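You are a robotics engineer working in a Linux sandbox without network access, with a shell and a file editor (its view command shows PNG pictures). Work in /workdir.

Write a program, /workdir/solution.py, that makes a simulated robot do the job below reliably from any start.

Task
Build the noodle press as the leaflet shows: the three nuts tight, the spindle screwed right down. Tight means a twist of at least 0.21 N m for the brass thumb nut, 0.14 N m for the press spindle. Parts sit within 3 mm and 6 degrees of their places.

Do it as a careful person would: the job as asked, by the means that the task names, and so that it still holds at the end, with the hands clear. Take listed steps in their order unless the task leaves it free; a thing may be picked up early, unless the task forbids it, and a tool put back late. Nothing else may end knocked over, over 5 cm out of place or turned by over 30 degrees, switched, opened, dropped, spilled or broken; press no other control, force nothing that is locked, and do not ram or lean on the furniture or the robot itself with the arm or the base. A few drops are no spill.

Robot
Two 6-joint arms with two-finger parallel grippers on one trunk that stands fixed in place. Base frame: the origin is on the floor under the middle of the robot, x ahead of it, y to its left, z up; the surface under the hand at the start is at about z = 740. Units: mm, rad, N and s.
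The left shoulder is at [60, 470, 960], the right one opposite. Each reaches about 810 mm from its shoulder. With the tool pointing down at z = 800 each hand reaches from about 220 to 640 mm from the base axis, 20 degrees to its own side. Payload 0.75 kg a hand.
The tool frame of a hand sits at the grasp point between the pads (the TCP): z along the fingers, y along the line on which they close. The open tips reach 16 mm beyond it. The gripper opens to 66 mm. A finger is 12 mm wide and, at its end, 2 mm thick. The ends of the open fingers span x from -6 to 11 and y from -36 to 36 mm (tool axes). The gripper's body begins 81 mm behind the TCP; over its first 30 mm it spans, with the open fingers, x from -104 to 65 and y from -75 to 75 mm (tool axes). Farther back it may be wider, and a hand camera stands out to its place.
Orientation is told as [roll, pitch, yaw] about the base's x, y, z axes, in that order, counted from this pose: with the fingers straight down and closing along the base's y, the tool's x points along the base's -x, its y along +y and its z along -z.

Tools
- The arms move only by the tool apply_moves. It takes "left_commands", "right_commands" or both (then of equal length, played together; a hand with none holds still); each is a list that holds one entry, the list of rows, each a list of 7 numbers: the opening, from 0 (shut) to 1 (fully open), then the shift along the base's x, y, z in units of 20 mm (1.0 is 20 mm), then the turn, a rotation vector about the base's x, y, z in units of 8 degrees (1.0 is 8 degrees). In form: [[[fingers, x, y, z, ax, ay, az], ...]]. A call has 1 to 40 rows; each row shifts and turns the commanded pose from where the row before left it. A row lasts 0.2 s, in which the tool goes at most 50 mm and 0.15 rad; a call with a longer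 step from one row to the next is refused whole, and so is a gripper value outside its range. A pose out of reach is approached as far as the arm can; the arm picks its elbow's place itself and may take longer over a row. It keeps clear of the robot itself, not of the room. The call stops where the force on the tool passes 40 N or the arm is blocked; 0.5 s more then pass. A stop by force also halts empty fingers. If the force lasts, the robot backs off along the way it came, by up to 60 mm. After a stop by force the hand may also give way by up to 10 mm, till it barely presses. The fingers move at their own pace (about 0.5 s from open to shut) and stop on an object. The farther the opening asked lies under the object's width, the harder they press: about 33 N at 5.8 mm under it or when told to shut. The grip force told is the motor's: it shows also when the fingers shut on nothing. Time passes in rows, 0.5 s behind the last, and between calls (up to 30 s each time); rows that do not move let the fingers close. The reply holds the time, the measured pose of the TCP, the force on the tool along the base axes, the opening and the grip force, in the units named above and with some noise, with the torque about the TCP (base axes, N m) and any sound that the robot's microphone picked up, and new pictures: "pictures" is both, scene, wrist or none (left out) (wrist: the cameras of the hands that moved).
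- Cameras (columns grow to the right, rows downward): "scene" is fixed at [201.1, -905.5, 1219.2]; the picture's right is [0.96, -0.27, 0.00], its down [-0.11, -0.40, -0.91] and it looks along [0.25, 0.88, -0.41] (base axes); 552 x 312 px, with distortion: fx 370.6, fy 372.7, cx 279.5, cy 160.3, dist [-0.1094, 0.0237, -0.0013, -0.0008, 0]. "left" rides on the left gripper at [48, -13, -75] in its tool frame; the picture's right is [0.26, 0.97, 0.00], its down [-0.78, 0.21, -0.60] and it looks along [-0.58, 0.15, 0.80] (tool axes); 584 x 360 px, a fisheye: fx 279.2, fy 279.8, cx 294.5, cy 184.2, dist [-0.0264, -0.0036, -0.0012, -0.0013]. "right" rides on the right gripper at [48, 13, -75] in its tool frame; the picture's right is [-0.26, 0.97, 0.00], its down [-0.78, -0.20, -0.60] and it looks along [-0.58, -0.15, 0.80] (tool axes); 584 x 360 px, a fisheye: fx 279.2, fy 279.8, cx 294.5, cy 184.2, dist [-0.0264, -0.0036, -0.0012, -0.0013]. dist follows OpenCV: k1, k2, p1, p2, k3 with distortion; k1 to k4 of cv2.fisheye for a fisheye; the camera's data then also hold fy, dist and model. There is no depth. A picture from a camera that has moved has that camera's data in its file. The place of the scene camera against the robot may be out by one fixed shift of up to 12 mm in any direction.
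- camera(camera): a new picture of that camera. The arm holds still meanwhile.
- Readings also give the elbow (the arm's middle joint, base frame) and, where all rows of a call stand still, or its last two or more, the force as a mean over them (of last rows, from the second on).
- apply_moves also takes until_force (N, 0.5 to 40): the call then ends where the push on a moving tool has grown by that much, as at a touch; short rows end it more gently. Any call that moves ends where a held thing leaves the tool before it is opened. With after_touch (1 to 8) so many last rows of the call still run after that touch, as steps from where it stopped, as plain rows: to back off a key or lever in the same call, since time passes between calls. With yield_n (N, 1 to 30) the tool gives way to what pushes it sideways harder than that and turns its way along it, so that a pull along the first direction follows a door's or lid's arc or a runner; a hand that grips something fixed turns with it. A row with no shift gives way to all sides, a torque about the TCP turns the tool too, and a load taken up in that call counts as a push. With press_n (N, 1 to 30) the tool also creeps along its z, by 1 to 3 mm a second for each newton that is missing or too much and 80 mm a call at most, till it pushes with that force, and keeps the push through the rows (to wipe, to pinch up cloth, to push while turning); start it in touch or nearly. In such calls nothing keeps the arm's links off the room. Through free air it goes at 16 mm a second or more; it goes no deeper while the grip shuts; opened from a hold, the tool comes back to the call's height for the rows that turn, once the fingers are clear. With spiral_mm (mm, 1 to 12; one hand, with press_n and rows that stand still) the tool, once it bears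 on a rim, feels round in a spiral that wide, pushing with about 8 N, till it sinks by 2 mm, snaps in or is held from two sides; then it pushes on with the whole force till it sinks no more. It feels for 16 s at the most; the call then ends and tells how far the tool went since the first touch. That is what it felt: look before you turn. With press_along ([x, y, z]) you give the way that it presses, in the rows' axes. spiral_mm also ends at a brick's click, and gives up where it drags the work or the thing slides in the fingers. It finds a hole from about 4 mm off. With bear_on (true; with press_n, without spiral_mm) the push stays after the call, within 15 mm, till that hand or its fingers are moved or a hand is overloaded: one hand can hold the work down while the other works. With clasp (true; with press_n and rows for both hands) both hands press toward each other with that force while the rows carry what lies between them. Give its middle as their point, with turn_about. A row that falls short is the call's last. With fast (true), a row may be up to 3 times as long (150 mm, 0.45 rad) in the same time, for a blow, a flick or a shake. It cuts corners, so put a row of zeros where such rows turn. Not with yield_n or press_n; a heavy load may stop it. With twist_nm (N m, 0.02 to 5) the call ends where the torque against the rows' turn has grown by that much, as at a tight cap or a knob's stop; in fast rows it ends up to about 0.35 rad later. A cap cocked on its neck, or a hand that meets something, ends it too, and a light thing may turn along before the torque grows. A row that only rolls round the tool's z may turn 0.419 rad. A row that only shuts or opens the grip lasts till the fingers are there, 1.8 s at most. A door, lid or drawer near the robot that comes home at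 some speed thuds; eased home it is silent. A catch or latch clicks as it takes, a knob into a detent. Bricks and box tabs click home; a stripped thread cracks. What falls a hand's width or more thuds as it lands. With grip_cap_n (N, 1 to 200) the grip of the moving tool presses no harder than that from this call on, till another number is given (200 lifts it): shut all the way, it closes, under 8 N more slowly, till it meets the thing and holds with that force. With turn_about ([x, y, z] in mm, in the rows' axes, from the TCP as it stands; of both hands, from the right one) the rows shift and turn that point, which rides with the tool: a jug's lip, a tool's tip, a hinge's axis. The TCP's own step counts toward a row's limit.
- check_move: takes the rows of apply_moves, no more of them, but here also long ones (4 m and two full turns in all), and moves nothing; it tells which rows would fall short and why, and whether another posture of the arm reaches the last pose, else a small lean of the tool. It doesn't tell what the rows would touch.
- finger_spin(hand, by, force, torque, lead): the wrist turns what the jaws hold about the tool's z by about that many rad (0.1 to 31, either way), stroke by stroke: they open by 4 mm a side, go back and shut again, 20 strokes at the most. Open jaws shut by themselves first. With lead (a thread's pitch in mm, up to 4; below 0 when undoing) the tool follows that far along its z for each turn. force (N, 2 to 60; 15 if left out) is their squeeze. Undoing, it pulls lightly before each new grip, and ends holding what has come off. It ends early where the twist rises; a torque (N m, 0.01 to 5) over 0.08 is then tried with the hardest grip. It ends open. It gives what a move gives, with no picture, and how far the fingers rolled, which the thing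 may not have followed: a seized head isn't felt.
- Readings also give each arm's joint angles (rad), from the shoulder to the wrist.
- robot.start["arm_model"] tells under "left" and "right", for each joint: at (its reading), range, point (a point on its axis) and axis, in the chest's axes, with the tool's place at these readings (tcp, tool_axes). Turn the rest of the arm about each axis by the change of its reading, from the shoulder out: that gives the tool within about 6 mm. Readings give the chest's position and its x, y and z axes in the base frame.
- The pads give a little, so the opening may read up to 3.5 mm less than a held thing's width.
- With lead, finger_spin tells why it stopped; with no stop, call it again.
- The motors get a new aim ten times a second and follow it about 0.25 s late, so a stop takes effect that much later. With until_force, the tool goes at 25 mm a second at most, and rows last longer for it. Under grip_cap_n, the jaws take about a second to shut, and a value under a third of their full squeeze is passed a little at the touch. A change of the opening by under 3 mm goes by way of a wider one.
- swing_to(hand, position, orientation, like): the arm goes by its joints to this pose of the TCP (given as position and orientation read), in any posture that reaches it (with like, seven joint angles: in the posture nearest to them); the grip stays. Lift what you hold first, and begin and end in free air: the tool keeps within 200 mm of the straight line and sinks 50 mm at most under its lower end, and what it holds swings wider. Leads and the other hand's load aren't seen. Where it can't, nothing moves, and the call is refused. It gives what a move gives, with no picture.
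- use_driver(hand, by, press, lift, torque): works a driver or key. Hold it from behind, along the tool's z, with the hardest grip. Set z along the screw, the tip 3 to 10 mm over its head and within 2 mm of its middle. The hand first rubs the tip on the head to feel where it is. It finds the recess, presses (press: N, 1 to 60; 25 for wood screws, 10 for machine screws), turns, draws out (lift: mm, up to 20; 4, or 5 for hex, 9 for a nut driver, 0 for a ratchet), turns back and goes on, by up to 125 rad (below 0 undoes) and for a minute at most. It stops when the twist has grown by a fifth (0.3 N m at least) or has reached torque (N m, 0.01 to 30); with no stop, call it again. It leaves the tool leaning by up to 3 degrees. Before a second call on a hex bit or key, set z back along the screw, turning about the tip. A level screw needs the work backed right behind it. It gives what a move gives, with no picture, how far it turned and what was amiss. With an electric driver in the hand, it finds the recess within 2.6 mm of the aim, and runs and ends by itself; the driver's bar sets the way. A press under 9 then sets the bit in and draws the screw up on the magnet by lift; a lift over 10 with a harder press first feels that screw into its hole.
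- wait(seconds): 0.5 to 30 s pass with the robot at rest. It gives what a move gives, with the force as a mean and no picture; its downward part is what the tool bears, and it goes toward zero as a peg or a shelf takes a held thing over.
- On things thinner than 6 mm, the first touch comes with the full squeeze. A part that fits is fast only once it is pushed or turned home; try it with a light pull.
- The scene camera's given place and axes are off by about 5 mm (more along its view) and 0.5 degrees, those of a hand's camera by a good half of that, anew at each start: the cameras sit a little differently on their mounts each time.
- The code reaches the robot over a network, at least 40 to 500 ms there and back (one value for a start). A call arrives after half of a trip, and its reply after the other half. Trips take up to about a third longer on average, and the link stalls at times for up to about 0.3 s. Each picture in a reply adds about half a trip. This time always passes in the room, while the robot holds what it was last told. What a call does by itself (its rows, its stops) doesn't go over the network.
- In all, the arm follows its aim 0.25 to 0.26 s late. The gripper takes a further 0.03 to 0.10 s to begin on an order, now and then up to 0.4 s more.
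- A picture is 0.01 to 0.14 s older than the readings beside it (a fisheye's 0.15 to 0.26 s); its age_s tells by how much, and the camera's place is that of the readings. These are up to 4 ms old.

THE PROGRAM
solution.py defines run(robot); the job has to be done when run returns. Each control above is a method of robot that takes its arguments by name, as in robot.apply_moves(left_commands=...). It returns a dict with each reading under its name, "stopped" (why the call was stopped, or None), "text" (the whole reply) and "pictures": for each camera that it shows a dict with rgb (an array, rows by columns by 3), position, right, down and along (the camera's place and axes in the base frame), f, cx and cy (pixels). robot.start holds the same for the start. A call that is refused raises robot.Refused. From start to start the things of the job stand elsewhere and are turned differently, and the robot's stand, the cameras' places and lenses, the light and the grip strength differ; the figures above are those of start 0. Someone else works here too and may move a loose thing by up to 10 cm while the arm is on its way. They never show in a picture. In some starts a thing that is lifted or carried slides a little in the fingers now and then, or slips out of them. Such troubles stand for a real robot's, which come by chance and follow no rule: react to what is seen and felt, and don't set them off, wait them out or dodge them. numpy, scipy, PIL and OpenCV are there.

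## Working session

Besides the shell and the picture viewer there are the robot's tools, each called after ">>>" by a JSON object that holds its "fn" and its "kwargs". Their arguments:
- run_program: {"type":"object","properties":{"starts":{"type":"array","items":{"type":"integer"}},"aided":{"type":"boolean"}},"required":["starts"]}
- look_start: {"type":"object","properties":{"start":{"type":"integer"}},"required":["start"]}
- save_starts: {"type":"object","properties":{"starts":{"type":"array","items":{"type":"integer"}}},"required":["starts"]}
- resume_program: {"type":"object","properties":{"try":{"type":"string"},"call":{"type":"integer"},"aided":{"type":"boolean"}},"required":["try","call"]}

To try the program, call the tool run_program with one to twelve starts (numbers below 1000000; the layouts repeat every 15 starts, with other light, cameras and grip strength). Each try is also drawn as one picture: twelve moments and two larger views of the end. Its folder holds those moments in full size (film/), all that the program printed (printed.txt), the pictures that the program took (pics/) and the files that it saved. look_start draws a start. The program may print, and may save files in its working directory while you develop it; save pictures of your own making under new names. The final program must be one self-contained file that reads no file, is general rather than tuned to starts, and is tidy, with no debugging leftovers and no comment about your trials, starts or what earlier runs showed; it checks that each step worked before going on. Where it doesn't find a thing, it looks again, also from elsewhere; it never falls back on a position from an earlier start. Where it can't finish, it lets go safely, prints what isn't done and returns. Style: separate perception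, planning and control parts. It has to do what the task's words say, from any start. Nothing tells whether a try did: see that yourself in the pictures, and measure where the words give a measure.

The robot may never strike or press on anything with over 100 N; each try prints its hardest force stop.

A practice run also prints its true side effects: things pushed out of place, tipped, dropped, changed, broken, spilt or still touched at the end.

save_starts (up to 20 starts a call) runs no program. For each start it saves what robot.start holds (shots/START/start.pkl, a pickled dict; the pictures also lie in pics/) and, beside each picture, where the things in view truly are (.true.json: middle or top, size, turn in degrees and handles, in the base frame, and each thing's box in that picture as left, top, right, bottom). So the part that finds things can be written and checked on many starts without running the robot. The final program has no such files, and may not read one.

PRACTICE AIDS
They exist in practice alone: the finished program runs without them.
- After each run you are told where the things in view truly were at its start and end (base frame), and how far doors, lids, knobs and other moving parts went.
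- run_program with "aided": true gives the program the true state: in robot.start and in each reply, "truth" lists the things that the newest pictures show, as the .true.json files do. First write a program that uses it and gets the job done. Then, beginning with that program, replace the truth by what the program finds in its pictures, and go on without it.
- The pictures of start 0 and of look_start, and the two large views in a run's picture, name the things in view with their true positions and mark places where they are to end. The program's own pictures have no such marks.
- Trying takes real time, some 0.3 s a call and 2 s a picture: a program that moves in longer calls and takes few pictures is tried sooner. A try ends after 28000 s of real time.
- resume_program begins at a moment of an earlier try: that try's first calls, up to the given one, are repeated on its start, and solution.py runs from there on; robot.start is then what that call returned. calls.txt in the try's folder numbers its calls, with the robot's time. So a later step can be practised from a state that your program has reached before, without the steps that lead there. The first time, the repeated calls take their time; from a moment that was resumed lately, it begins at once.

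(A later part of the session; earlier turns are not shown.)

```bash
cd /workdir; cat src/40_planning.py src/42_drag.py
```

```text
# ======================================================================================
# Planning: the leaflet's steps, and the ways to hold each part
# ======================================================================================

# Heights of a part's underside above the table: where it rests, and where it first meets what guides it.
# `drop` is how far above its rest it may be let go.
Step = collections.namedtuple("Step", "kind seats rest entry drop guide")
CENTRE = [np.eye(4)]
STEPS = [
    Step(DISH, CENTRE, 13, 15, 0, FOOT),
    Step(LONG_SLEEVE, RODS, 13, ROD_TOP, 45, FOOT),
    Step(HOLDER, CENTRE, 73, ROD_TOP, 25, FOOT),
    Step(CUP, CENTRE, 53, 81, 5, HOLDER),
    Step(PISTON, CENTRE, 56, 103, 20, CUP),
    Step(SHORT_SLEEVE, RODS, 81, ROD_TOP, 25, FOOT),
    Step(BRIDGE, CENTRE, 126, ROD_TOP, 0, FOOT),
    Step(NUT, RODS, 143.5, ROD_TOP, 0, FOOT),
    Step(SPINDLE, CENTRE, 135, 150, 0, BRIDGE),
]
SET_DOWN = Step(None, (), 0, 8, 0, None)
LOOKING_GAP = 16.0

Grip = collections.namedtuple("Grip", "tool width cost")
LEANS = np.radians([0, 12, -12, 24, -24, 36, -36, 48, -48, 60, -60, 75, -75, 90, -90])


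def grips_at(tips, closing, width, depths, toward=-Z, leans=LEANS, cost=0.0, lean_cost=0.0):
    """Grips whose fingertips reach down to a point of the part; a depth tells how far beyond the TCP they hold it."""
    R = np.stack([np.cross(closing, toward), closing, toward], 1)
    grips = []
    for lean, depth in itertools.product(leans, depths):
        held = np.array(tips) - toward * ((FINGER_TIP - depth) * math.cos(lean) + 7.5 * abs(math.sin(lean)))
        tool = pose(R @ rot_y(lean), held) @ pose(p=-Z * depth)
        grips.append(Grip(tool, width, cost + 0.08 * (depth - depths[0]) + lean_cost * lean ** 2))
    return grips


def all_grips():
    wall, bearings = rot_y(0.43), [rot_z(a) for a in np.radians([30, 12, 48])]
    grips = {
        DISH: [grips_at((43.4, 0, 23) - 16 * wall[:, 2], s * wall[:, 0], 2.6, [6], -wall[:, 2], LEANS[:7], lean_cost=2) for s in (1, -1)],
        LONG_SLEEVE: [grips_at((0, 0, 38), Y, 18, [3, 9, 13])],
        HOLDER: [grips_at(R @ (34.3, 0, 1.5), s * R[:, 0], 10, [12], leans=LEANS[:9], lean_cost=3) for R in bearings for s in (1, -1)]
        + [grips_at((0, 48, 1.5), s * X, 17.4, [12], leans=LEANS[:9], cost=0.7, lean_cost=2) for s in (1, -1)],
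        CUP: [grips_at((0, 0, 34.5), Y, 55, [8, 12])],
        PISTON: [grips_at((0, 0, 42), Y, 16, [3, 9], lean_cost=0.5), grips_at((0, 0, 16), Y, 16, [6], cost=1)],
        SHORT_SLEEVE: [grips_at((0, 0, 23), Y, 18, [3, 9, 13])],
        BRIDGE: [grips_at((0, 0, 11), rot_z(a)[:, 0], 30, [9], leans=LEANS[:9], lean_cost=1) for a in np.arange(8) * TURN / 24],
        NUT: [grips_at((0, 0, 2), Y, 28, [9, 12], lean_cost=1)],
        SPINDLE: [grips_at((0, 0, 44), X, 20.5, [6], leans=LEANS[:9])]
        + [grips_at((0, 21, 54.3) - 7 * rot_y(b)[:, 2], s * rot_y(b)[:, 0], 12.4, [9], -rot_y(b)[:, 2], LEANS[:5], cost=1.5)
           for b in span(1.4, 0.35) for s in (1, -1)],
    }
    return {kind: sum(groups, []) for kind, groups in grips.items()}


GRIPS = all_grips()


def alike_poses(kind, T, spokes):
    """Poses in which a part with so many spokes looks the same as at T."""
    spins = np.arange(spokes) * TURN / spokes if spokes else heading(T[2, :2]) + np.arange(24) * TURN / 24
    poses = [T @ pose(rot_z(spin)) for spin in spins]
    return poses + [P @ pose(rot_y(np.pi), 2 * kind.middle) for P in poses if kind.either_way]


def seat_spokes(step):
    return 3 if step.kind in (HOLDER, BRIDGE) else 0


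def squared_up(T, seat, spokes):
    """The pose in a seat that is nearest to the attitude T."""
    R = swing(T[:3, 2], seat[:3, 2]) @ T[:3, :3]
    if spokes:
        R = R @ rot_z(-wrapped(heading(R[:, 0] @ seat[:3, :3]), TURN / spokes))
    return pose(R, seat[:3, 3])


def way_out(tool):
    """The direction nearest to straight up in which open fingers slide off what they held."""
    return unit(Z - tool[2, 1] * tool[:3, 1])


def hover_over(tool, part):
    """The pose above a grip from which the part is looked at."""
    tips = carried(tool, Z * FINGER_TIP)[2] - 5
    return shifted(tool, way_out(tool) * max(32.0, carried(part.T, part.kind.hull)[:, 2].max() + 10 - tips))


# ======================================================================================
# Planning: clearances and routes
# ======================================================================================

class Shape:
    """A set of convex pieces."""

    def __init__(self, pieces):
        planes = []
        for piece in pieces:
            normals = np.unique(np.vstack([ConvexHull(piece).equations[:, :3], np.eye(3), -np.eye(3)]).round(1), axis=0)
            planes.append(np.c_[unit(normals), (piece @ unit(normals).T).max(0)])
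        self.planes, self.starts = np.vstack(planes).astype(np.float32), np.cumsum([0] + [len(p) for p in planes[:-1]])
        self.corners = np.vstack(pieces)
        self.middle, self.half = (self.corners.max(0) + self.corners.min(0)) / 2, np.ptp(self.corners, axis=0) / 2

    def clearance(self, T, points, most=20.0):
        """How far at least the points lie from the shape at pose T."""
        local = (T[:3, :3].T.astype(np.float32) @ points.T) - (T[:3, 3] @ T[:3, :3]).astype(np.float32)[:, None]
        for axis in range(3):
            local = local[:, abs(local[axis] - self.middle[axis]) < self.half[axis] + most]
        if not local.size:
            return most
        return min(most, float(np.maximum.reduceat(self.planes[:, :3] @ local - self.planes[:, 3:], self.starts).min()))

    def headroom(self, T, boards):
        """How far the shape is above the table and the boards."""
        corners = carried(T, self.corners)
        return (corners[:, 2] - ground_under(boards, corners)).min()


@functools.lru_cache(maxsize=64)
def hand_shape(opening):
    return Shape([side for piece in FINGER_PIECES for side in on_fingers(piece, opening)] + HAND_PIECES)


@functools.cache
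def part_shape(kind):
    return Shape(kind.pieces)


def tightness(clearance, roomy=12.0):
    return np.inf if clearance < 1.5 else 0.03 * max(0.0, roomy - clearance) ** 2


def strain(q):
    """How awkward a posture is: a stretched arm or a straight wrist moves poorly."""
    if q is None or (q < WORKING_RANGE[0]).any() or (q > WORKING_RANGE[1]).any():
        return np.inf
    return 6 * max(0, 0.95 - q[2]) ** 2 + 5 * max(0, 0.6 - q[4]) ** 2 + 0.25 * q[3] ** 2 + 0.02 * q[5] ** 2


def cheapest(options, judge, bound=np.inf):
    """The least total cost among (cost, option) pairs, and its result; judge(option) gives a further cost and the result."""
    best = None
    for cost, option in sorted(options, key=lambda pair: pair[0]):
        if cost >= bound:
            break
        further, result = judge(option)
        if cost + further < bound:
            bound, best = cost + further, result
    return (np.inf if best is None else bound), best


def raised(calibration, q, rise):
    """Joint angles that lift the tool, drawn toward the shoulder as far as the arm needs for it."""
    tool = shifted(calibration.tool(q), Z * rise)
    inward = unit((SHOULDER[calibration.hand] - tool[:3, 3]) * [1, 1, 0])
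    for pull in range(0, 160, 15):
        lifted = calibration.joints(shifted(tool, inward * pull))
        if lifted is not None and lifted[2] > 0.45 and abs(lifted - q).max() < 1.2 and abs(lifted[5]) < 2.93:
            return lifted
    return None


def route(scene, calibration, start, end, opening, load=None, in_hand=None):
    """Stations in joint space from start to end, at the lowest height that is clear."""
    cloud = scene.cloud(without=[load])
    shapes = [(hand_shape(round(opening)), np.eye(4))] + ([(part_shape(load.kind), in_hand)] if load else [])

    def room(q):
        tool = calibration.tool(q)
        return min(min(shape.clearance(tool @ T, cloud), shape.headroom(tool @ T, scene.boards)) for shape, T in shapes)

    def shortfall(a, b, wanted):
        count = 2 + int(abs((b - a) * [1, 1, 1, 0.4, 0.4, 0.25]).max() / 0.03)
        worst = 0.0
        for q in np.linspace(a, b, count):
            worst = max(worst, wanted - room(q))
            if worst > wanted:
                return np.inf
        return 40 * worst

    def lifts(q):
        wanted = min(16.0, room(q)) - 2.0
        tops = [(rise, raised(calibration, q, rise) if rise else q) for rise in (0, 25, 50, 80, 110, 145, 185, 230)]
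        return [(rise + shortfall(q, top, max(wanted, 0.5)) * (rise > 0), top) for rise, top in tops if top is not None]

    pairs = [(a + b, (up, down)) for (a, up), (b, down) in itertools.product(lifts(start), lifts(end))]
    stations = cheapest(pairs, lambda tops: (shortfall(*tops, 16.0), [*tops, end]))[1]
    if stations is None:
        raise Setback("no clear way for the %s arm" % calibration.hand)
    return stations


# ======================================================================================
# Planning: who takes a part, how, and where it goes
# ======================================================================================

Take = collections.namedtuple("Take", "T opening")
Put = collections.namedtuple("Put", "T drop seat")
Carry = collections.namedtuple("Carry", "hand part grip take put step")
RELEASE_GAP, DEAREST = 5.0, 16.0
FOOT_MARKS = np.vstack([ring(FOOT_RADIUS, FOOT_HEIGHT, 25)] + [carried(rod, grid([0], [0], np.linspace(30, ROD_TOP + 1, 9))) for rod in RODS])


def nearest_hand(point):
    return min(HANDS, key=lambda hand: length(point[:2] - SHOULDER[hand][:2]))


class Planner:
    def __init__(self, scene, calibrations):
        self.scene, self.calibrations, self.sights = scene, calibrations, {}

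    def effort(self, hand, tool, above):
        """The cost of working at a tool pose and at another above it."""
        if tool[2, 2] > -0.3:
            return np.inf
        joints = self.calibrations[hand].joints
        low = joints(tool)
        if strain(low) == np.inf:
            return np.inf
        high = joints(above)
        return np.inf if high is None or abs(high - low).max() > 1.5 else max(strain(low), strain(high)) + 2 * (1 + tool[2, 2])

    def blindness(self, hand, part, T, grip):
        """The cost of seeing little of the foot while the part hovers at T."""
        calibration = self.calibrations[hand]
        if (hand, round(grip.width)) not in self.sights:
            self.sights[hand, round(grip.width)] = View(calibration.picture, calibration, np.ones(6), grip.width)
        view = self.sights[hand, round(grip.width)]
        view.pose = T @ grip.tool @ calibration.mount()
        view.eye = view.pose[:3, 3]
        marks = carried(self.scene.foot.T, FOOT_MARKS)
        weights = 1 / (1 + (length(marks - T[:3, 3]) / 70) ** 2)
        return 12 * max(0.0, 0.6 - np.average(view.unhidden(marks, [Thing(part.kind, T)]), weights=weights)) ** 2

    def takes(self, hand, part, grip):
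        options = []
        for T in alike_poses(part.kind, part.T, part.kind.spokes):
            tool = T @ grip.tool
            options.append((self.effort(hand, tool, shifted(tool, Z * 40)), T))
        return [option for option in options if option[0] < np.inf]

    def judge_take(self, part, grip, T, cloud):
        tool, best = T @ grip.tool, (np.inf, None)
        poses = [shifted(tool, way_out(tool) * rise) for rise in (0, 16, 40)]
        for gap in (11, 6):
            shape = hand_shape(round(min(FULL_OPENING, grip.width + 2 * gap)))
            headroom = shape.headroom(tool, self.scene.boards)
            if headroom > 0.2:
                cost = 0.2 * max(0, 2 - headroom) + tightness(min(shape.clearance(P, cloud) for P in poses))
                if cost < best[0]:
                    cost += tightness(min(shape.clearance(P, part.skin.astype(np.float32)) for P in poses[:2]), 9.0)
                    best = min(best, (cost, Take(T, min(FULL_OPENING, grip.width + 2 * gap))), key=lambda pair: pair[0])
        return best

    def puts(self, hand, kind, grip, step, seats):
        """Ways to bring a grip to the seats, a dict of poses."""
        rise = LOOKING_GAP + (step.entry if step is SET_DOWN else max(step.entry, ROD_TOP)) - step.rest
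        options = []
        for key, seat_pose in seats.items():
            for T in alike_poses(kind, seat_pose, seat_spokes(step))[:seat_spokes(step) or 24]:
                tool = T @ grip.tool
                options.append((self.effort(hand, tool, shifted(tool, Z * rise)), (T, key)))
        return [option for option in options if option[0] < np.inf]

    def judge_put(self, hand, part, grip, step, T, key, cloud):
        tool, shape = T @ grip.tool, hand_shape(round(min(FULL_OPENING, grip.width + 2 * RELEASE_GAP)))
        room = min(shape.clearance(shifted(tool, Z * (step.drop + rise)), cloud) for rise in (15, 35, 65, 100))
        if step is SET_DOWN:
            cost = tightness(part_shape(part.kind).clearance(T, cloud, 30.0) - 8, 22.0) + 1e9 * (shape.headroom(tool, self.scene.boards) < 0.2)
        else:
            cost = self.blindness(hand, part, shifted(T, Z * (step.entry + LOOKING_GAP - step.rest)), grip)
        best = (np.inf, None)
        for drop in range(step.drop, -1, -5):
            room = min(room, shape.clearance(shifted(tool, Z * drop), cloud))
            if room < 1.5:
                break
            best = min(best, (cost + tightness(room, 9.0) + 0.03 * drop, Put(T, drop, key)), key=lambda pair: pair[0])
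        return best

    def put(self, hand, part, grip, step, seats):
        """The best way to bring a part in a given grip to one of the seats."""
        cloud = self.scene.cloud(without=[part])
        return cheapest(self.puts(hand, part.kind, grip, step, seats), lambda option: self.judge_put(hand, part, grip, step, *option, cloud))

    def carry(self, part, step, seats, bound=DEAREST, ignore=()):
        """The best way to take a part to one of the seats in one grip."""
        cloud = self.scene.cloud(without=[part, *ignore])
        near = [cloud[length(cloud[:, :2] - p[:2]) < 340] for p in (part.middle, np.mean([T[:3, 3] for T in seats.values()], 0))]
        options = []
        for hand, grip in itertools.product(HANDS, GRIPS[part.kind]):
            takes = self.takes(hand, part, grip) if length(part.middle - SHOULDER[hand]) < 830 else ()
            puts = self.puts(hand, part.kind, grip, step, seats) if takes else ()
            if puts:
                least = min(cost for cost, _ in takes) + min(cost for cost, _ in puts)
                options.append((grip.cost + least, (hand, grip, takes, puts, least)))

        def judge(option):
            hand, grip, takes, puts, least = option
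            taking, take = cheapest(takes, lambda T: self.judge_take(part, grip, T, near[0]), bound)
            putting, put = cheapest(puts, lambda choice: self.judge_put(hand, part, grip, step, *choice, near[1]), bound - taking)
            return taking + putting - least, Carry(hand, part, grip, take, put, step)

        return cheapest(options, judge, bound)

    def free_spots(self, part, hands, keep_clear=(), count=4, lying=False):
        """Poses, best first, at which a part can be set on flat ground within reach of the hands."""
        scene, kind = self.scene, part.kind
        radius = kind.reach if lying else kind.radius
        base = min(radius, 42.0)
        points = Plan(10, scene.low + (base + 25, 120), scene.high - 120).at(0).reshape(-1, 3)
        flat = on_boards(scene.boards, points, -base - 4) | ~on_boards(scene.boards, points, radius + 8)
        obstacles = np.vstack([scene.cloud(without=[part])[:, :2], *keep_clear])
        room = cKDTree(obstacles).query(points[:, :2])[0] - (base + radius) / 2
        cost = np.where(flat & (room > 16), (np.maximum(0, 65 - room) / 28) ** 2, np.inf) + length(points - scene.foot.middle * [1, 1, 0]) / 400
        for hand in hands:
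            distance = length(points[:, :2] - SHOULDER[hand][:2])
            cost += (np.maximum(0, distance - 520) / 70) ** 2 + (np.maximum(0, 330 - distance) / 40) ** 2
        spots = []
        while len(spots) < count and cost.min() < 25:
            best = points[cost.argmin()]
            T = resting(kind, rot_z(heading(best - SHOULDER[hands[0]])) @ rot_y(-math.radians(kind.rests[-1]))) if lying else np.eye(4)
            spots.append(shifted(T, best + Z * ground_under(scene.boards, best)))
            cost[length(points - best) < 45] = np.inf
        return spots

    def move_aside(self, parts, keep_clear):
        """A carry that takes one of the parts to free ground; one that lies may stay lying."""
        user = nearest_hand(self.scene.foot.middle)
        options = [(rank / 2 + 4 * lying + (hand != user), (part, spot))
                   for part in parts for lying in {False, tilt_of(part.T) > 0.7} for hand in HANDS
                   for rank, spot in enumerate(self.free_spots(part, [hand], [keep_clear], 3, lying))]
        return cheapest(options, lambda option: self.carry(option[0], SET_DOWN, {0: option[1]}))[1]

    def way_to(self, part, step, seats):
        """The cost of getting a part to a seat, and the first carry: straight there, or to a spot for a new grip."""
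        best = self.carry(part, step, seats)
        surcharge = 3.0 + 6.0 * (part.kind is SPINDLE)
        if best[0] > surcharge + 2:
            for spot in self.free_spots(part, [nearest_hand(part.middle), nearest_hand(self.scene.foot.middle)]):
                first, carry = self.carry(part, SET_DOWN, {0: spot}, bound=min(DEAREST, best[0] - surcharge))
                if carry:
                    moved = Thing(part.kind, carry.put.T)
                    second = self.carry(moved, step, seats, bound=min(DEAREST, best[0] - surcharge - first), ignore=[part])[0]
                    best = min(best, (first + second + surcharge, carry), key=lambda pair: pair[0])
        return best

    def spot_for_load(self, hand, part, grip):
        """A pose on free ground for a part that is already held."""
        around = self.scene.foot.middle[:2] + np.vstack([circle(60) * radius for radius in (60, 120, 170)])[:, :2]
        spots = [(rank, spot) for rank, spot in enumerate(sum((self.free_spots(part, [hand], [around], 4, lying) for lying in (False, True)), []))]
        put = cheapest(spots, lambda spot: self.put(hand, part, grip, SET_DOWN, {0: spot}))[1]
        if put is None:
            raise Setback("no place to set the %s down" % part.kind.name)
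        return put.T

    def turning_pose(self, part, thread, hands=HANDS):
        """The hand and the upright tool pose at which a stroke on a nut or the spindle begins."""
        options = []
        for hand, T in itertools.product(hands, alike_poses(SPINDLE, part.T, part.kind.spokes)):
            tool = pose(swing(T[:3, 2], Z) @ T[:3, :3] @ rot_z(np.pi / 2) @ TOOL_DOWN, carried(T, Z * thread.tcp))
            q, above = (self.calibrations[hand].joints(shifted(tool, Z * rise)) for rise in (0, 32))
            if above is not None and above[2] > 0.3 and SIDE[hand] * q[5] < ROLL_LIMIT:
                options.append((-SIDE[hand] * q[5] - 8 * q[2], hand, tool))
        if not options:
            raise Setback("the %s lies out of reach" % part.kind.name)
        return min(options, key=lambda option: option[0])[1:]

    def open_seats(self, step):
        """The poses of the step's seats that are still empty, by their number."""
        seats = {key: self.seat_pose(step, key) for key in range(len(step.seats))}
        return {key: T for key, T in seats.items() if not any(length(p.T[:2, 3] - T[:2, 3]) < 30 for p in self.scene.mounted(step.kind))}

    def seat_pose(self, step, key):
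        foot = self.scene.foot
        T = foot.T @ pose(p=step.seats[key][:3, 3] + Z * step.rest)
        for guide in self.scene.mounted(step.guide):
            T = shifted(T, (guide.middle - carried(foot.T, Z * (guide.middle - foot.T[:3, 3])[2])) * [1, 1, 0])
        return T

    def next_carry(self, step):
        """The carry that gets on best with a step."""
        seats, parts = self.open_seats(step), [part for part in self.scene.loose if part.kind is step.kind]
        options = [(0.0, part) for part in parts]
        cost, carry = cheapest(options, lambda part: self.carry(part, step, seats), 3.0)
        if carry is None:
            cost, carry = cheapest(options, lambda part: self.way_to(part, step, seats))
        for part in parts:
            around = [other for other in self.scene.loose if other is not part and length(other.middle - part.middle) < 110]
            ground = part.middle[:2] + grid(span(90, 15), span(90, 15))
            carry = carry or self.move_aside([part], ground) or self.move_aside([p for p in around if p.kind is not SPINDLE], ground)
        if carry is None:
            raise Setback("no way to take the %s to its place" % step.kind.name)
        return carry


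# ======================================================================================
# Planning: drawing the foot near enough for an upright hand to turn the nuts and the spindle
# ======================================================================================

NUT_REACH, SPINDLE_REACH = 570.0, 559.0
FOOT_GYRATION = 60.0
Drag = collections.namedtuple("Drag", "hand rod tool shift track")


def overreach(centres, yaws, margin=0.0):
    """How far beyond an upright hand's reach the worst of the nuts and the spindle is, for poses of the foot."""
    def distance(points):
        return np.min([length(points - SHOULDER[hand][:2]) for hand in HANDS], 0)

    angles = np.add.outer([heading(spoke[:3, 0]) for spoke in SPOKES], yaws)
    rods = centres + ROD_CIRCLE * np.stack([np.cos(angles), np.sin(angles)], -1)
    return np.maximum(0, np.maximum(distance(rods).max(0) - NUT_REACH, distance(centres) - SPINDLE_REACH) + margin)


def trailed(centre, pin, shifts, count=12):
    """The tracks of the foot's centre, and how far it turns, when a rod is moved by each of the shifts."""
    angles, tracks = np.full(len(shifts), heading(pin - centre)), []
    for done in np.arange(1, count + 1) / count:
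        angles = angles + ROD_CIRCLE * (np.cos(angles) * shifts[:, 1] - np.sin(angles) * shifts[:, 0]) / count / (ROD_CIRCLE ** 2 + FOOT_GYRATION ** 2)
        tracks.append(pin + done * shifts - ROD_CIRCLE * np.stack([np.cos(angles), np.sin(angles)], 1))
    return np.stack(tracks, 1), angles - heading(pin - centre)


def board_gap(boards, points):
    local = [abs(carried(inverse(board.T), points @ np.eye(2, 3))[..., :2]) - BOARD_HALF for board in boards]
    return np.min([length(np.maximum(p, 0)) for p in local], 0)


def next_drag(planner, farthest=np.inf):
    """The pull at a rod that brings the foot best within reach; None if it is, and no farther than that from either arm."""
    scene = planner.scene
    centre, yaw = scene.foot.T[:2, 3], heading(scene.foot.T[:3, 0])
    if overreach(centre, yaw) == 0 and all(length(centre - SHOULDER[hand][:2]) < farthest for hand in HANDS):
        return None
    shifts, options = grid(np.arange(-200, 41, 8), span(96, 8)), []
    for index, rod in enumerate(RODS):
        tracks, turns = trailed(centre, (scene.foot.T @ rod)[:2, 3], shifts)
        ends, gaps = tracks[:, -1], board_gap(scene.boards, tracks) - FOOT_RADIUS
        cost = 0.25 * overreach(ends, yaw + turns, 10.0) + 0.01 * length(shifts)
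        cost += sum((np.maximum(0, length(ends - SHOULDER[hand][:2]) - 560) / 80) ** 2 for hand in HANDS)
        cost += 0.5 * np.maximum(0, min(12, board_gap(scene.boards, centre) - FOOT_RADIUS) - gaps.min(1))
        cost += 0.2 * np.maximum(0, scene.low[0] + FOOT_RADIUS + 20 - ends[:, 0])
        options += [(cost[i], (index, np.r_[shifts[i], 0], np.vstack([centre, tracks[i]]))) for i in np.argsort(cost)[:12]]
    cloud = scene.cloud(without=scene.loose)

    def judge(option):
        index, shift, track = option
        pin = scene.foot.T @ RODS[index]
        stack = [part.skin for part in scene.foot.riders if part.kind is not NUT]
        tips = max([TABLE_Z + 85] + [points[length(points[:, :2] - pin[:2, 3]) < 16, 2].max(initial=0) + 4 for points in stack])
        holds = []
        for hand, grip, T in itertools.product(HANDS, grips_at((0, 0, 0), Y, 8, [6], leans=LEANS[:7]), alike_poses(CUP, upright(pin, tips), 0)):
            tool = T @ grip.tool
            cost = planner.effort(hand, tool, shifted(tool, Z * (TABLE_Z + ROD_TOP + 20 - tips)))
            if cost < np.inf:
                holds.append((cost + planner.effort(hand, shifted(tool, shift), shifted(tool, shift + Z * 90)), (hand, tool)))
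        return cheapest(holds, lambda hold: (tightness(hand_shape(50).clearance(hold[1], cloud)), Drag(hold[0], index, hold[1], shift, track)))

    drag = cheapest(options, judge)[1]
    if drag is None:
        raise Setback("no way to draw the foot nearer")
    return drag


def swept_ground(drag):
    """Points on the ground that the foot passes over."""
    return (drag.track[:, None] + np.vstack([circle(48) * r for r in (FOOT_RADIUS, 60, 25)])[:, :2]).reshape(-1, 2)


def clearing_carry(planner, drag):
    """A carry that takes a loose part out of the foot's way, or None if the way is free."""
    ground = swept_ground(drag)
    tree = cKDTree(ground)
    blocking = [part for part in planner.scene.loose if tree.query(part.skin[:, :2])[0].min() < 18 and part.skin[:, 2].min() < BOARD_Z - 3]
    if not blocking:
        return None
    carry = planner.move_aside(blocking, ground)
    if carry is None:
        raise Setback("no way to clear the foot's way")
    return carry
```

```bash
cd /workdir; cat src/50_control.py; cat src/36_scene.py
```

```text
# ======================================================================================
# Control: rows for soft arms
# ======================================================================================

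FRICTION_LAG = np.array([5, 10, 8.5, 2.5, 2.5, 5.5]) * 1e-3
DITHER = np.outer([2, -2, 1.5, -1.5, 1, -1, 0], FRICTION_LAG * [1, 1, -1, 1, -1, 1])
ROW_TURN, ROW_SHIFT, ROW_ROLL, ROWS_PER_CALL = 0.14, 46.0, 0.41, 40


def sag(q):
    """How far the joints hang below their command under the arm's own weight."""
    fore = q[1] + q[2]
    hand = math.sin(fore) * math.cos(q[4]) + math.cos(fore) * math.sin(q[4]) * math.cos(q[3])
    elbow = 5.0 * math.sin(fore) + 0.9 * hand
    return np.array([0, 8.4 * math.sin(q[1] + ELBOW_BEND) + elbow, elbow, 0, 0, 0]) * 2e-3


def eased(count):
    t = np.arange(1, count + 1) / count
    return t if count < 3 else 0.4 * t + 0.3 * (1 - np.cos(np.pi * t))


class Arm:
    """One arm. `goal` is where its joints are meant to be and `q` where they were last read."""

    def __init__(self, robot, hand):
        self.robot, self.hand = robot, hand
        self.calibration = Calibration(hand, robot.start)
        self.opening, self.load, self.in_hand, self.parked = FULL_OPENING, None, None, False
        self.read(robot.start)
        self.rebase()

    def read(self, reply):
        self.q = joint_reading(reply, self.hand)
        self.width = reply[self.hand + "_gripper_width"]
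        self.torque = np.array(reply[self.hand + "_wrist_torque"], float)

    def rebase(self, limp=False):
        """Takes up the command where a stop has left it."""
        self.goal, self.trim = self.q, np.zeros(6)
        self.command = forward(self.hand, self.q if limp else self.q - sag(self.q))[2]

    @property
    def tool(self):
        return self.calibration.tool(self.q)

    @property
    def aim(self):
        return self.calibration.tool(self.goal)

    @property
    def roll(self):
        """The last joint's goal, which falls as a screw is driven home."""
        return SIDE[self.hand] * self.goal[5]

    @property
    def miss(self):
        return twist_between(self.aim, self.tool)

    def row(self, twist=np.zeros(6)):
        self.command = nudged(self.command, twist)
        return np.r_[self.opening / FULL_OPENING, twist[3:] / 20, np.degrees(twist[:3]) / 8].tolist()

    def rows_toward(self, q):
        twist = twist_between(self.command, nudged(forward(self.hand, q - sag(q))[2], self.trim))
        count = 1 + int(max(length(twist[:3]) / ROW_TURN, length(twist[3:]) / ROW_SHIFT))
        return [self.row(twist / count) for _ in range(count)]

    def rows_along(self, path):
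        """Rows that lead each joint along the path by as much as its friction holds it back."""
        rows = []
        for q in path:
            rows += self.rows_toward(q + FRICTION_LAG * np.clip((q - self.goal) / 0.002, -1, 1))
            self.goal = q
        return rows

    def rows_dither(self):
        """Rows that shake the joints free of their friction."""
        return [row for offset in DITHER for row in self.rows_toward(self.goal + offset)] + [self.row()]

    def rows_wiggle(self, radius=7.0):
        """Rows that rub the load round in a spiral, out and in again, while it bears on something."""
        rows, centre = [], self.command[:3, 3]
        for t in np.linspace(0, 1, 21)[1:]:
            point = centre + radius * math.sin(np.pi * t) * rot_z(2.5 * TURN * t)[:, 0]
            rows.append(self.row(np.r_[0, 0, 0, point - self.command[:3, 3]]))
        return rows

    def path_through(self, stations):
        """Evenly paced joint angles from the goal through the stations."""
        corners = np.array([self.goal, *stations])
        fine = np.concatenate([np.linspace(a, b, 8, endpoint=False) for a, b in zip(corners, corners[1:])] + [corners[-1:]])
        poses = [forward(self.hand, q)[2] for q in fine]
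        steps = np.array([twist_between(a, b) for a, b in zip(poses, poses[1:])])
        time = np.r_[0, np.cumsum(np.maximum(length(steps[:, :3]) / 0.095, length(steps[:, 3:]) / 32) + 1e-6)]
        moments = eased(int(time[-1]) + 1) * time[-1]
        return np.stack([np.interp(moments, time, column) for column in fine.T], 1)

    def path_to(self, target, pace):
        """Joint angles along the straight line to a tool pose."""
        start = self.aim
        twist = twist_between(start, target)
        count = 1 + int(max(length(twist[:3]) / 0.06, length(twist[3:]) / pace))
        path = [self.calibration.joints(nudged(start, twist * t)) for t in eased(count)]
        if any(q is None for q in path):
            raise Setback("a pose lies out of reach")
        return path

    def rows_line(self, target, pace=16.0):
        return self.rows_along(self.path_to(target, pace))

    def go(self, rows, hold=0):
        """Plays rows that nothing is meant to stop."""
        stopped = play({self: rows + [self.row()] * hold})
        if stopped:
            raise Setback("the %s arm was %s" % (self.hand, stopped))

    def settle(self, rows=(), tolerance=0.6, rounds=3):
        """Plays the rows, then trims the command till the readings meet the goal."""
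        rows = list(rows)
        for _ in range(rounds):
            self.go(rows + self.rows_dither())
            miss, rows = self.miss, []
            aside = miss[3:] + (np.cross(miss[:3], self.tool[:3, :3] @ self.in_hand[:3, 3]) if self.load else 0)
            if length(aside[:2]) < tolerance and abs(miss[5]) < 1.5 + tolerance and length(miss[:3]) < 0.012 * tolerance:
                break
            limit = np.repeat([0.05, 12.0], 3)
            self.trim = np.clip(self.trim - miss * [0.8, 0.8, 0.8, 1, 1, 0.7], -limit, limit)

    def set_opening(self, opening):
        self.opening = min(max(opening, 0.0), FULL_OPENING)
        self.go([self.row()])

    def close_on(self, width):
        """Shuts the fingers, and tells whether they hold something of that width."""
        self.set_opening(0)
        return self.holds(width)

    def holds(self, width):
        return max(1.0, width - 4.5) < self.width < width + 3.0

    def rows_roll(self, angle, pace=ROW_ROLL):
        """Rows that turn the last joint alone; a positive angle drives a screw home."""
        count = 1 + int(abs(angle) / pace)
        self.goal = self.goal + [0, 0, 0, 0, 0, -SIDE[self.hand] * angle]
        return [self.row(np.r_[self.command[:3, 2] * angle / count, 0, 0, 0]) for _ in range(count)]

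    def look(self):
        picture = self.robot.camera(camera=self.hand)["pictures"][self.hand]
        return View(picture, self.calibration, self.q, self.width)


def play(rows, **options):
    """Sends the rows of one or both arms; returns why they were stopped, or None."""
    count = max(len(r) for r in rows.values())
    rows = {arm: r + [arm.row()] * (count - len(r)) for arm, r in rows.items()}
    for first in range(0, count, ROWS_PER_CALL):
        commands = {arm.hand + "_commands": [r[first:first + ROWS_PER_CALL]] for arm, r in rows.items()}
        reply = next(iter(rows)).robot.apply_moves(**commands, **options)
        for arm in rows:
            arm.read(reply)
            if reply["stopped"]:
                arm.rebase(limp="now the measured one" in reply["stopped"])
        if reply["stopped"]:
            return reply["stopped"]
    return None


# ======================================================================================
# Perception: keeping track of everything
# ======================================================================================

FAINTLY_SEEN = 0.22
UNDER_CAMERA = np.array([0.007, 0.007, 0.05, 4.0, 4.0, 2.0])
STANDING = np.array([1e-4, 1e-4, 0.05, 3.0, 3.0, 1.2])
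IN_FINGERS = np.array([0.05, 0.15, 0.05, 4.0, 0.7, 4.0])
IN_ITS_SEAT = np.array([0.01, 0.01, 0.02, 1.5, 1.5, 0.5])
NEAR_ITS_SEAT = np.array([0.03, 0.03, 0.02, 1.5, 1.5, 2.0])
ON_ITS_THREAD = np.array([0.005, 0.005, 0.05, 0.4, 0.4, 2.0])
CLOSE_FIT = (2.5, 2, 1.5, 1.2, 1, 1)


def upright(T, z):
    return pose(swing(T[:3, 2], Z) @ T[:3, :3], (*T[:2, 3], z))


def yawed(T, angles):
    return [nudged(T, np.r_[0, 0, angle, 0, 0, 0]) for angle in angles]


class Scene:
    """All that is known of the table: the foot with what is mounted on it, the loose parts and the fixtures."""

    def __init__(self, views):
        for calibration in {view.calibration for view in views}:
            calibrate_mount([view for view in views if view.calibration is calibration])
        for view in views:
            view.place()
        self.foot, self.boards = find_ground(views)
        if evidence(views, self.foot, ()) < CLEARLY_SEEN:
            raise Setback("the press foot was not found")
        self.fixtures = [find_leaflet(views, self.boards), Thing(PEGS, self.boards[0].T), Thing(STAND, self.boards[1].T)]
        middle = np.mean([board.middle[1] for board in self.boards])
        self.low, self.high = np.array([find_table_edge(views), middle - 620]), np.array([780, middle + 620])
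        self.loose = []
        self.seek(views)

    @property
    def things(self):
        return self.foot.group + self.loose + self.fixtures

    @property
    def missing(self):
        known = [thing.kind for thing in self.things]
        return [kind for kind in PARTS for _ in range(kind.count - known.count(kind))]

    def mounted(self, kind):
        return [part for part in self.foot.riders if part.kind is kind]

    def cloud(self, without=()):
        """Points on all that a hand has to keep clear of."""
        return np.vstack([thing.skin for thing in self.things if thing not in without] + [ROBOT_STAND.skin]).astype(np.float32)

    def plan(self, centre=None, reach=np.inf):
        centre = self.low if centre is None else centre[:2]
        return Plan(2.5, np.clip(centre - reach, self.low, self.high - 50), np.clip(centre + reach, self.low + 50, self.high))

    def seek(self, views, centre=None, reach=np.inf):
        balance(views, self.boards)
        self.loose += find_parts(views, self.missing, self.plan(centre, reach), self.boards, self.things)

    def review(self, views, centre=None, reach=np.inf):
        """Checks what the views show against what is known, and seeks what has gone."""
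        balance(views, self.boards)
        plan = self.plan(centre, reach)
        inside = [thing for thing in (self.foot, *self.loose) if centre is None or length(thing.middle[:2] - centre[:2]) < reach]
        for thing in inside:
            near = closest_views(views, thing.middle, 6)
            if thing is self.foot and len(near) > 1 and self.track_foot(near) < CLEARLY_SEEN:
                self.find_foot(views)
            elif thing is not self.foot and len(near) > 1 and self.track_part(near, thing) < CLEARLY_SEEN:
                self.loose.remove(thing)
        self.loose += find_parts(views, self.missing, plan, self.boards, self.things)

    def find_foot(self, views):
        """Seeks the foot after someone has moved it."""
        plan, old = self.plan(self.foot.middle, 160), upright(self.foot.T, TABLE_Z)
        spot = plan.peak(Relief(views, plan, self.boards).match(DISC, pose(p=Z * TABLE_Z)))
        poses = yawed(pose(old[:3, :3], (*spot, TABLE_Z)), span(TURN / 6, 0.025))
        move_to_best(views, self.foot, poses, grid(span(3, 1.5), span(3, 1.5), [0]), spacing=12)
        if self.track_foot(views) < FAINTLY_SEEN:
            self.foot.move_to(old)
            raise Setback("the press foot was not found")

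    def track(self, views, thing, spread, reach, yaws=(0.0,)):
        """Refits a thing that should be near where it was; it stays there unless the views bear out the fit."""
        balance(views, self.boards)
        before, shifts = thing.T, grid(span(reach, 1.0), span(reach, 1.0), [0])
        move_to_best(views, thing, yawed(before, yaws), shifts, self.things, doubt=0.003 * length(shifts) + 0.2 * np.abs(yaws)[:, None])
        thing.expect(spread)
        adjust(views, [thing], CLOSE_FIT, self.things, cameras=False)
        score = evidence(views, thing, self.things)
        if score < FAINTLY_SEEN:
            thing.move_to(before)
        return score

    def track_foot(self, views, reach=9.0):
        self.foot.move_to(upright(self.foot.T, TABLE_Z))
        return self.track(views, self.foot, UNDER_CAMERA, reach, span(0.06, 0.015))

    def track_part(self, views, part):
        level = tilt_of(part.T) < 0.01
        yaws = span(0.06, 0.02) if part.kind.spokes or not level else (0.0,)
        return self.track(views, part, STANDING if level else ASKEW, 11.0, yaws)

    def track_held(self, view, part, in_hand):
        """Refits a held part, which may have slid or swung in the fingers; returns the evidence for it."""
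        balance([view], self.boards)
        tool, swings, slides = view.tool, span(0.24, 0.03), grid(span(7, 0.7), [0], span(7, 0.7))
        pads = tool @ pose(p=Z * 8)
        poses = [pads @ pose(rot_y(angle)) @ inverse(pads) @ tool @ in_hand for angle in swings]
        doubt = 0.25 * abs(swings)[:, None] + 0.006 * length(slides)
        move_to_best([view], part, poses, slides @ tool[:3, :3].T, self.things, doubt=doubt)
        part.expect(IN_FINGERS, pads)
        adjust([view], [part], (4, 3) + CLOSE_FIT, self.things, cameras=False)
        return evidence([view], part, self.things)

    def track_seated(self, view, part, seat, highest):
        """Fits a part that was let go over its seat, and may have stuck on its way down."""
        shifts = grid(span(2, 1.0), span(2, 1.0), np.arange(0, highest + 4, 1.0))
        move_to_best([view], part, [seat], shifts, self.things, doubt=0.02 * length(shifts[:, :2]) + 0.001 * shifts[:, 2])
        part.expect(NEAR_ITS_SEAT)
        adjust([view], [part], CLOSE_FIT, self.things, cameras=False)
        return evidence([view], part, self.things)

    def track_screw(self, view, part, lowest):
        """Fits a nut or the spindle somewhere on its thread, above its lowest pose."""
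        poses = yawed(lowest, np.arange(0, np.pi, 0.02) if part.kind.spokes else [0.0])
        shifts = grid(span(1, 1.0), span(1, 1.0), np.arange(-1, 18, 0.5))
        move_to_best([view], part, poses, shifts, self.things, doubt=0.02 * length(shifts[:, :2]))
        part.expect(ON_ITS_THREAD)
        adjust([view], [part], CLOSE_FIT, self.things, cameras=False)
        return evidence([view], part, self.things)

    def follow_foot(self, view, rod, pin, turn):
        """Refits the foot after one of its rods was drawn to the pin, which turned it by about that much."""
        held = pose(rot_z(turn) @ (self.foot.T @ rod)[:3, :3], (*pin[:2], TABLE_Z))
        poses = [T @ inverse(rod) for T in yawed(held, span(0.6, 0.015))]
        move_to_best([view], self.foot, poses, grid(span(6, 1.5), span(6, 1.5), [0]), self.things, 10)
        return self.track_foot([view])
```

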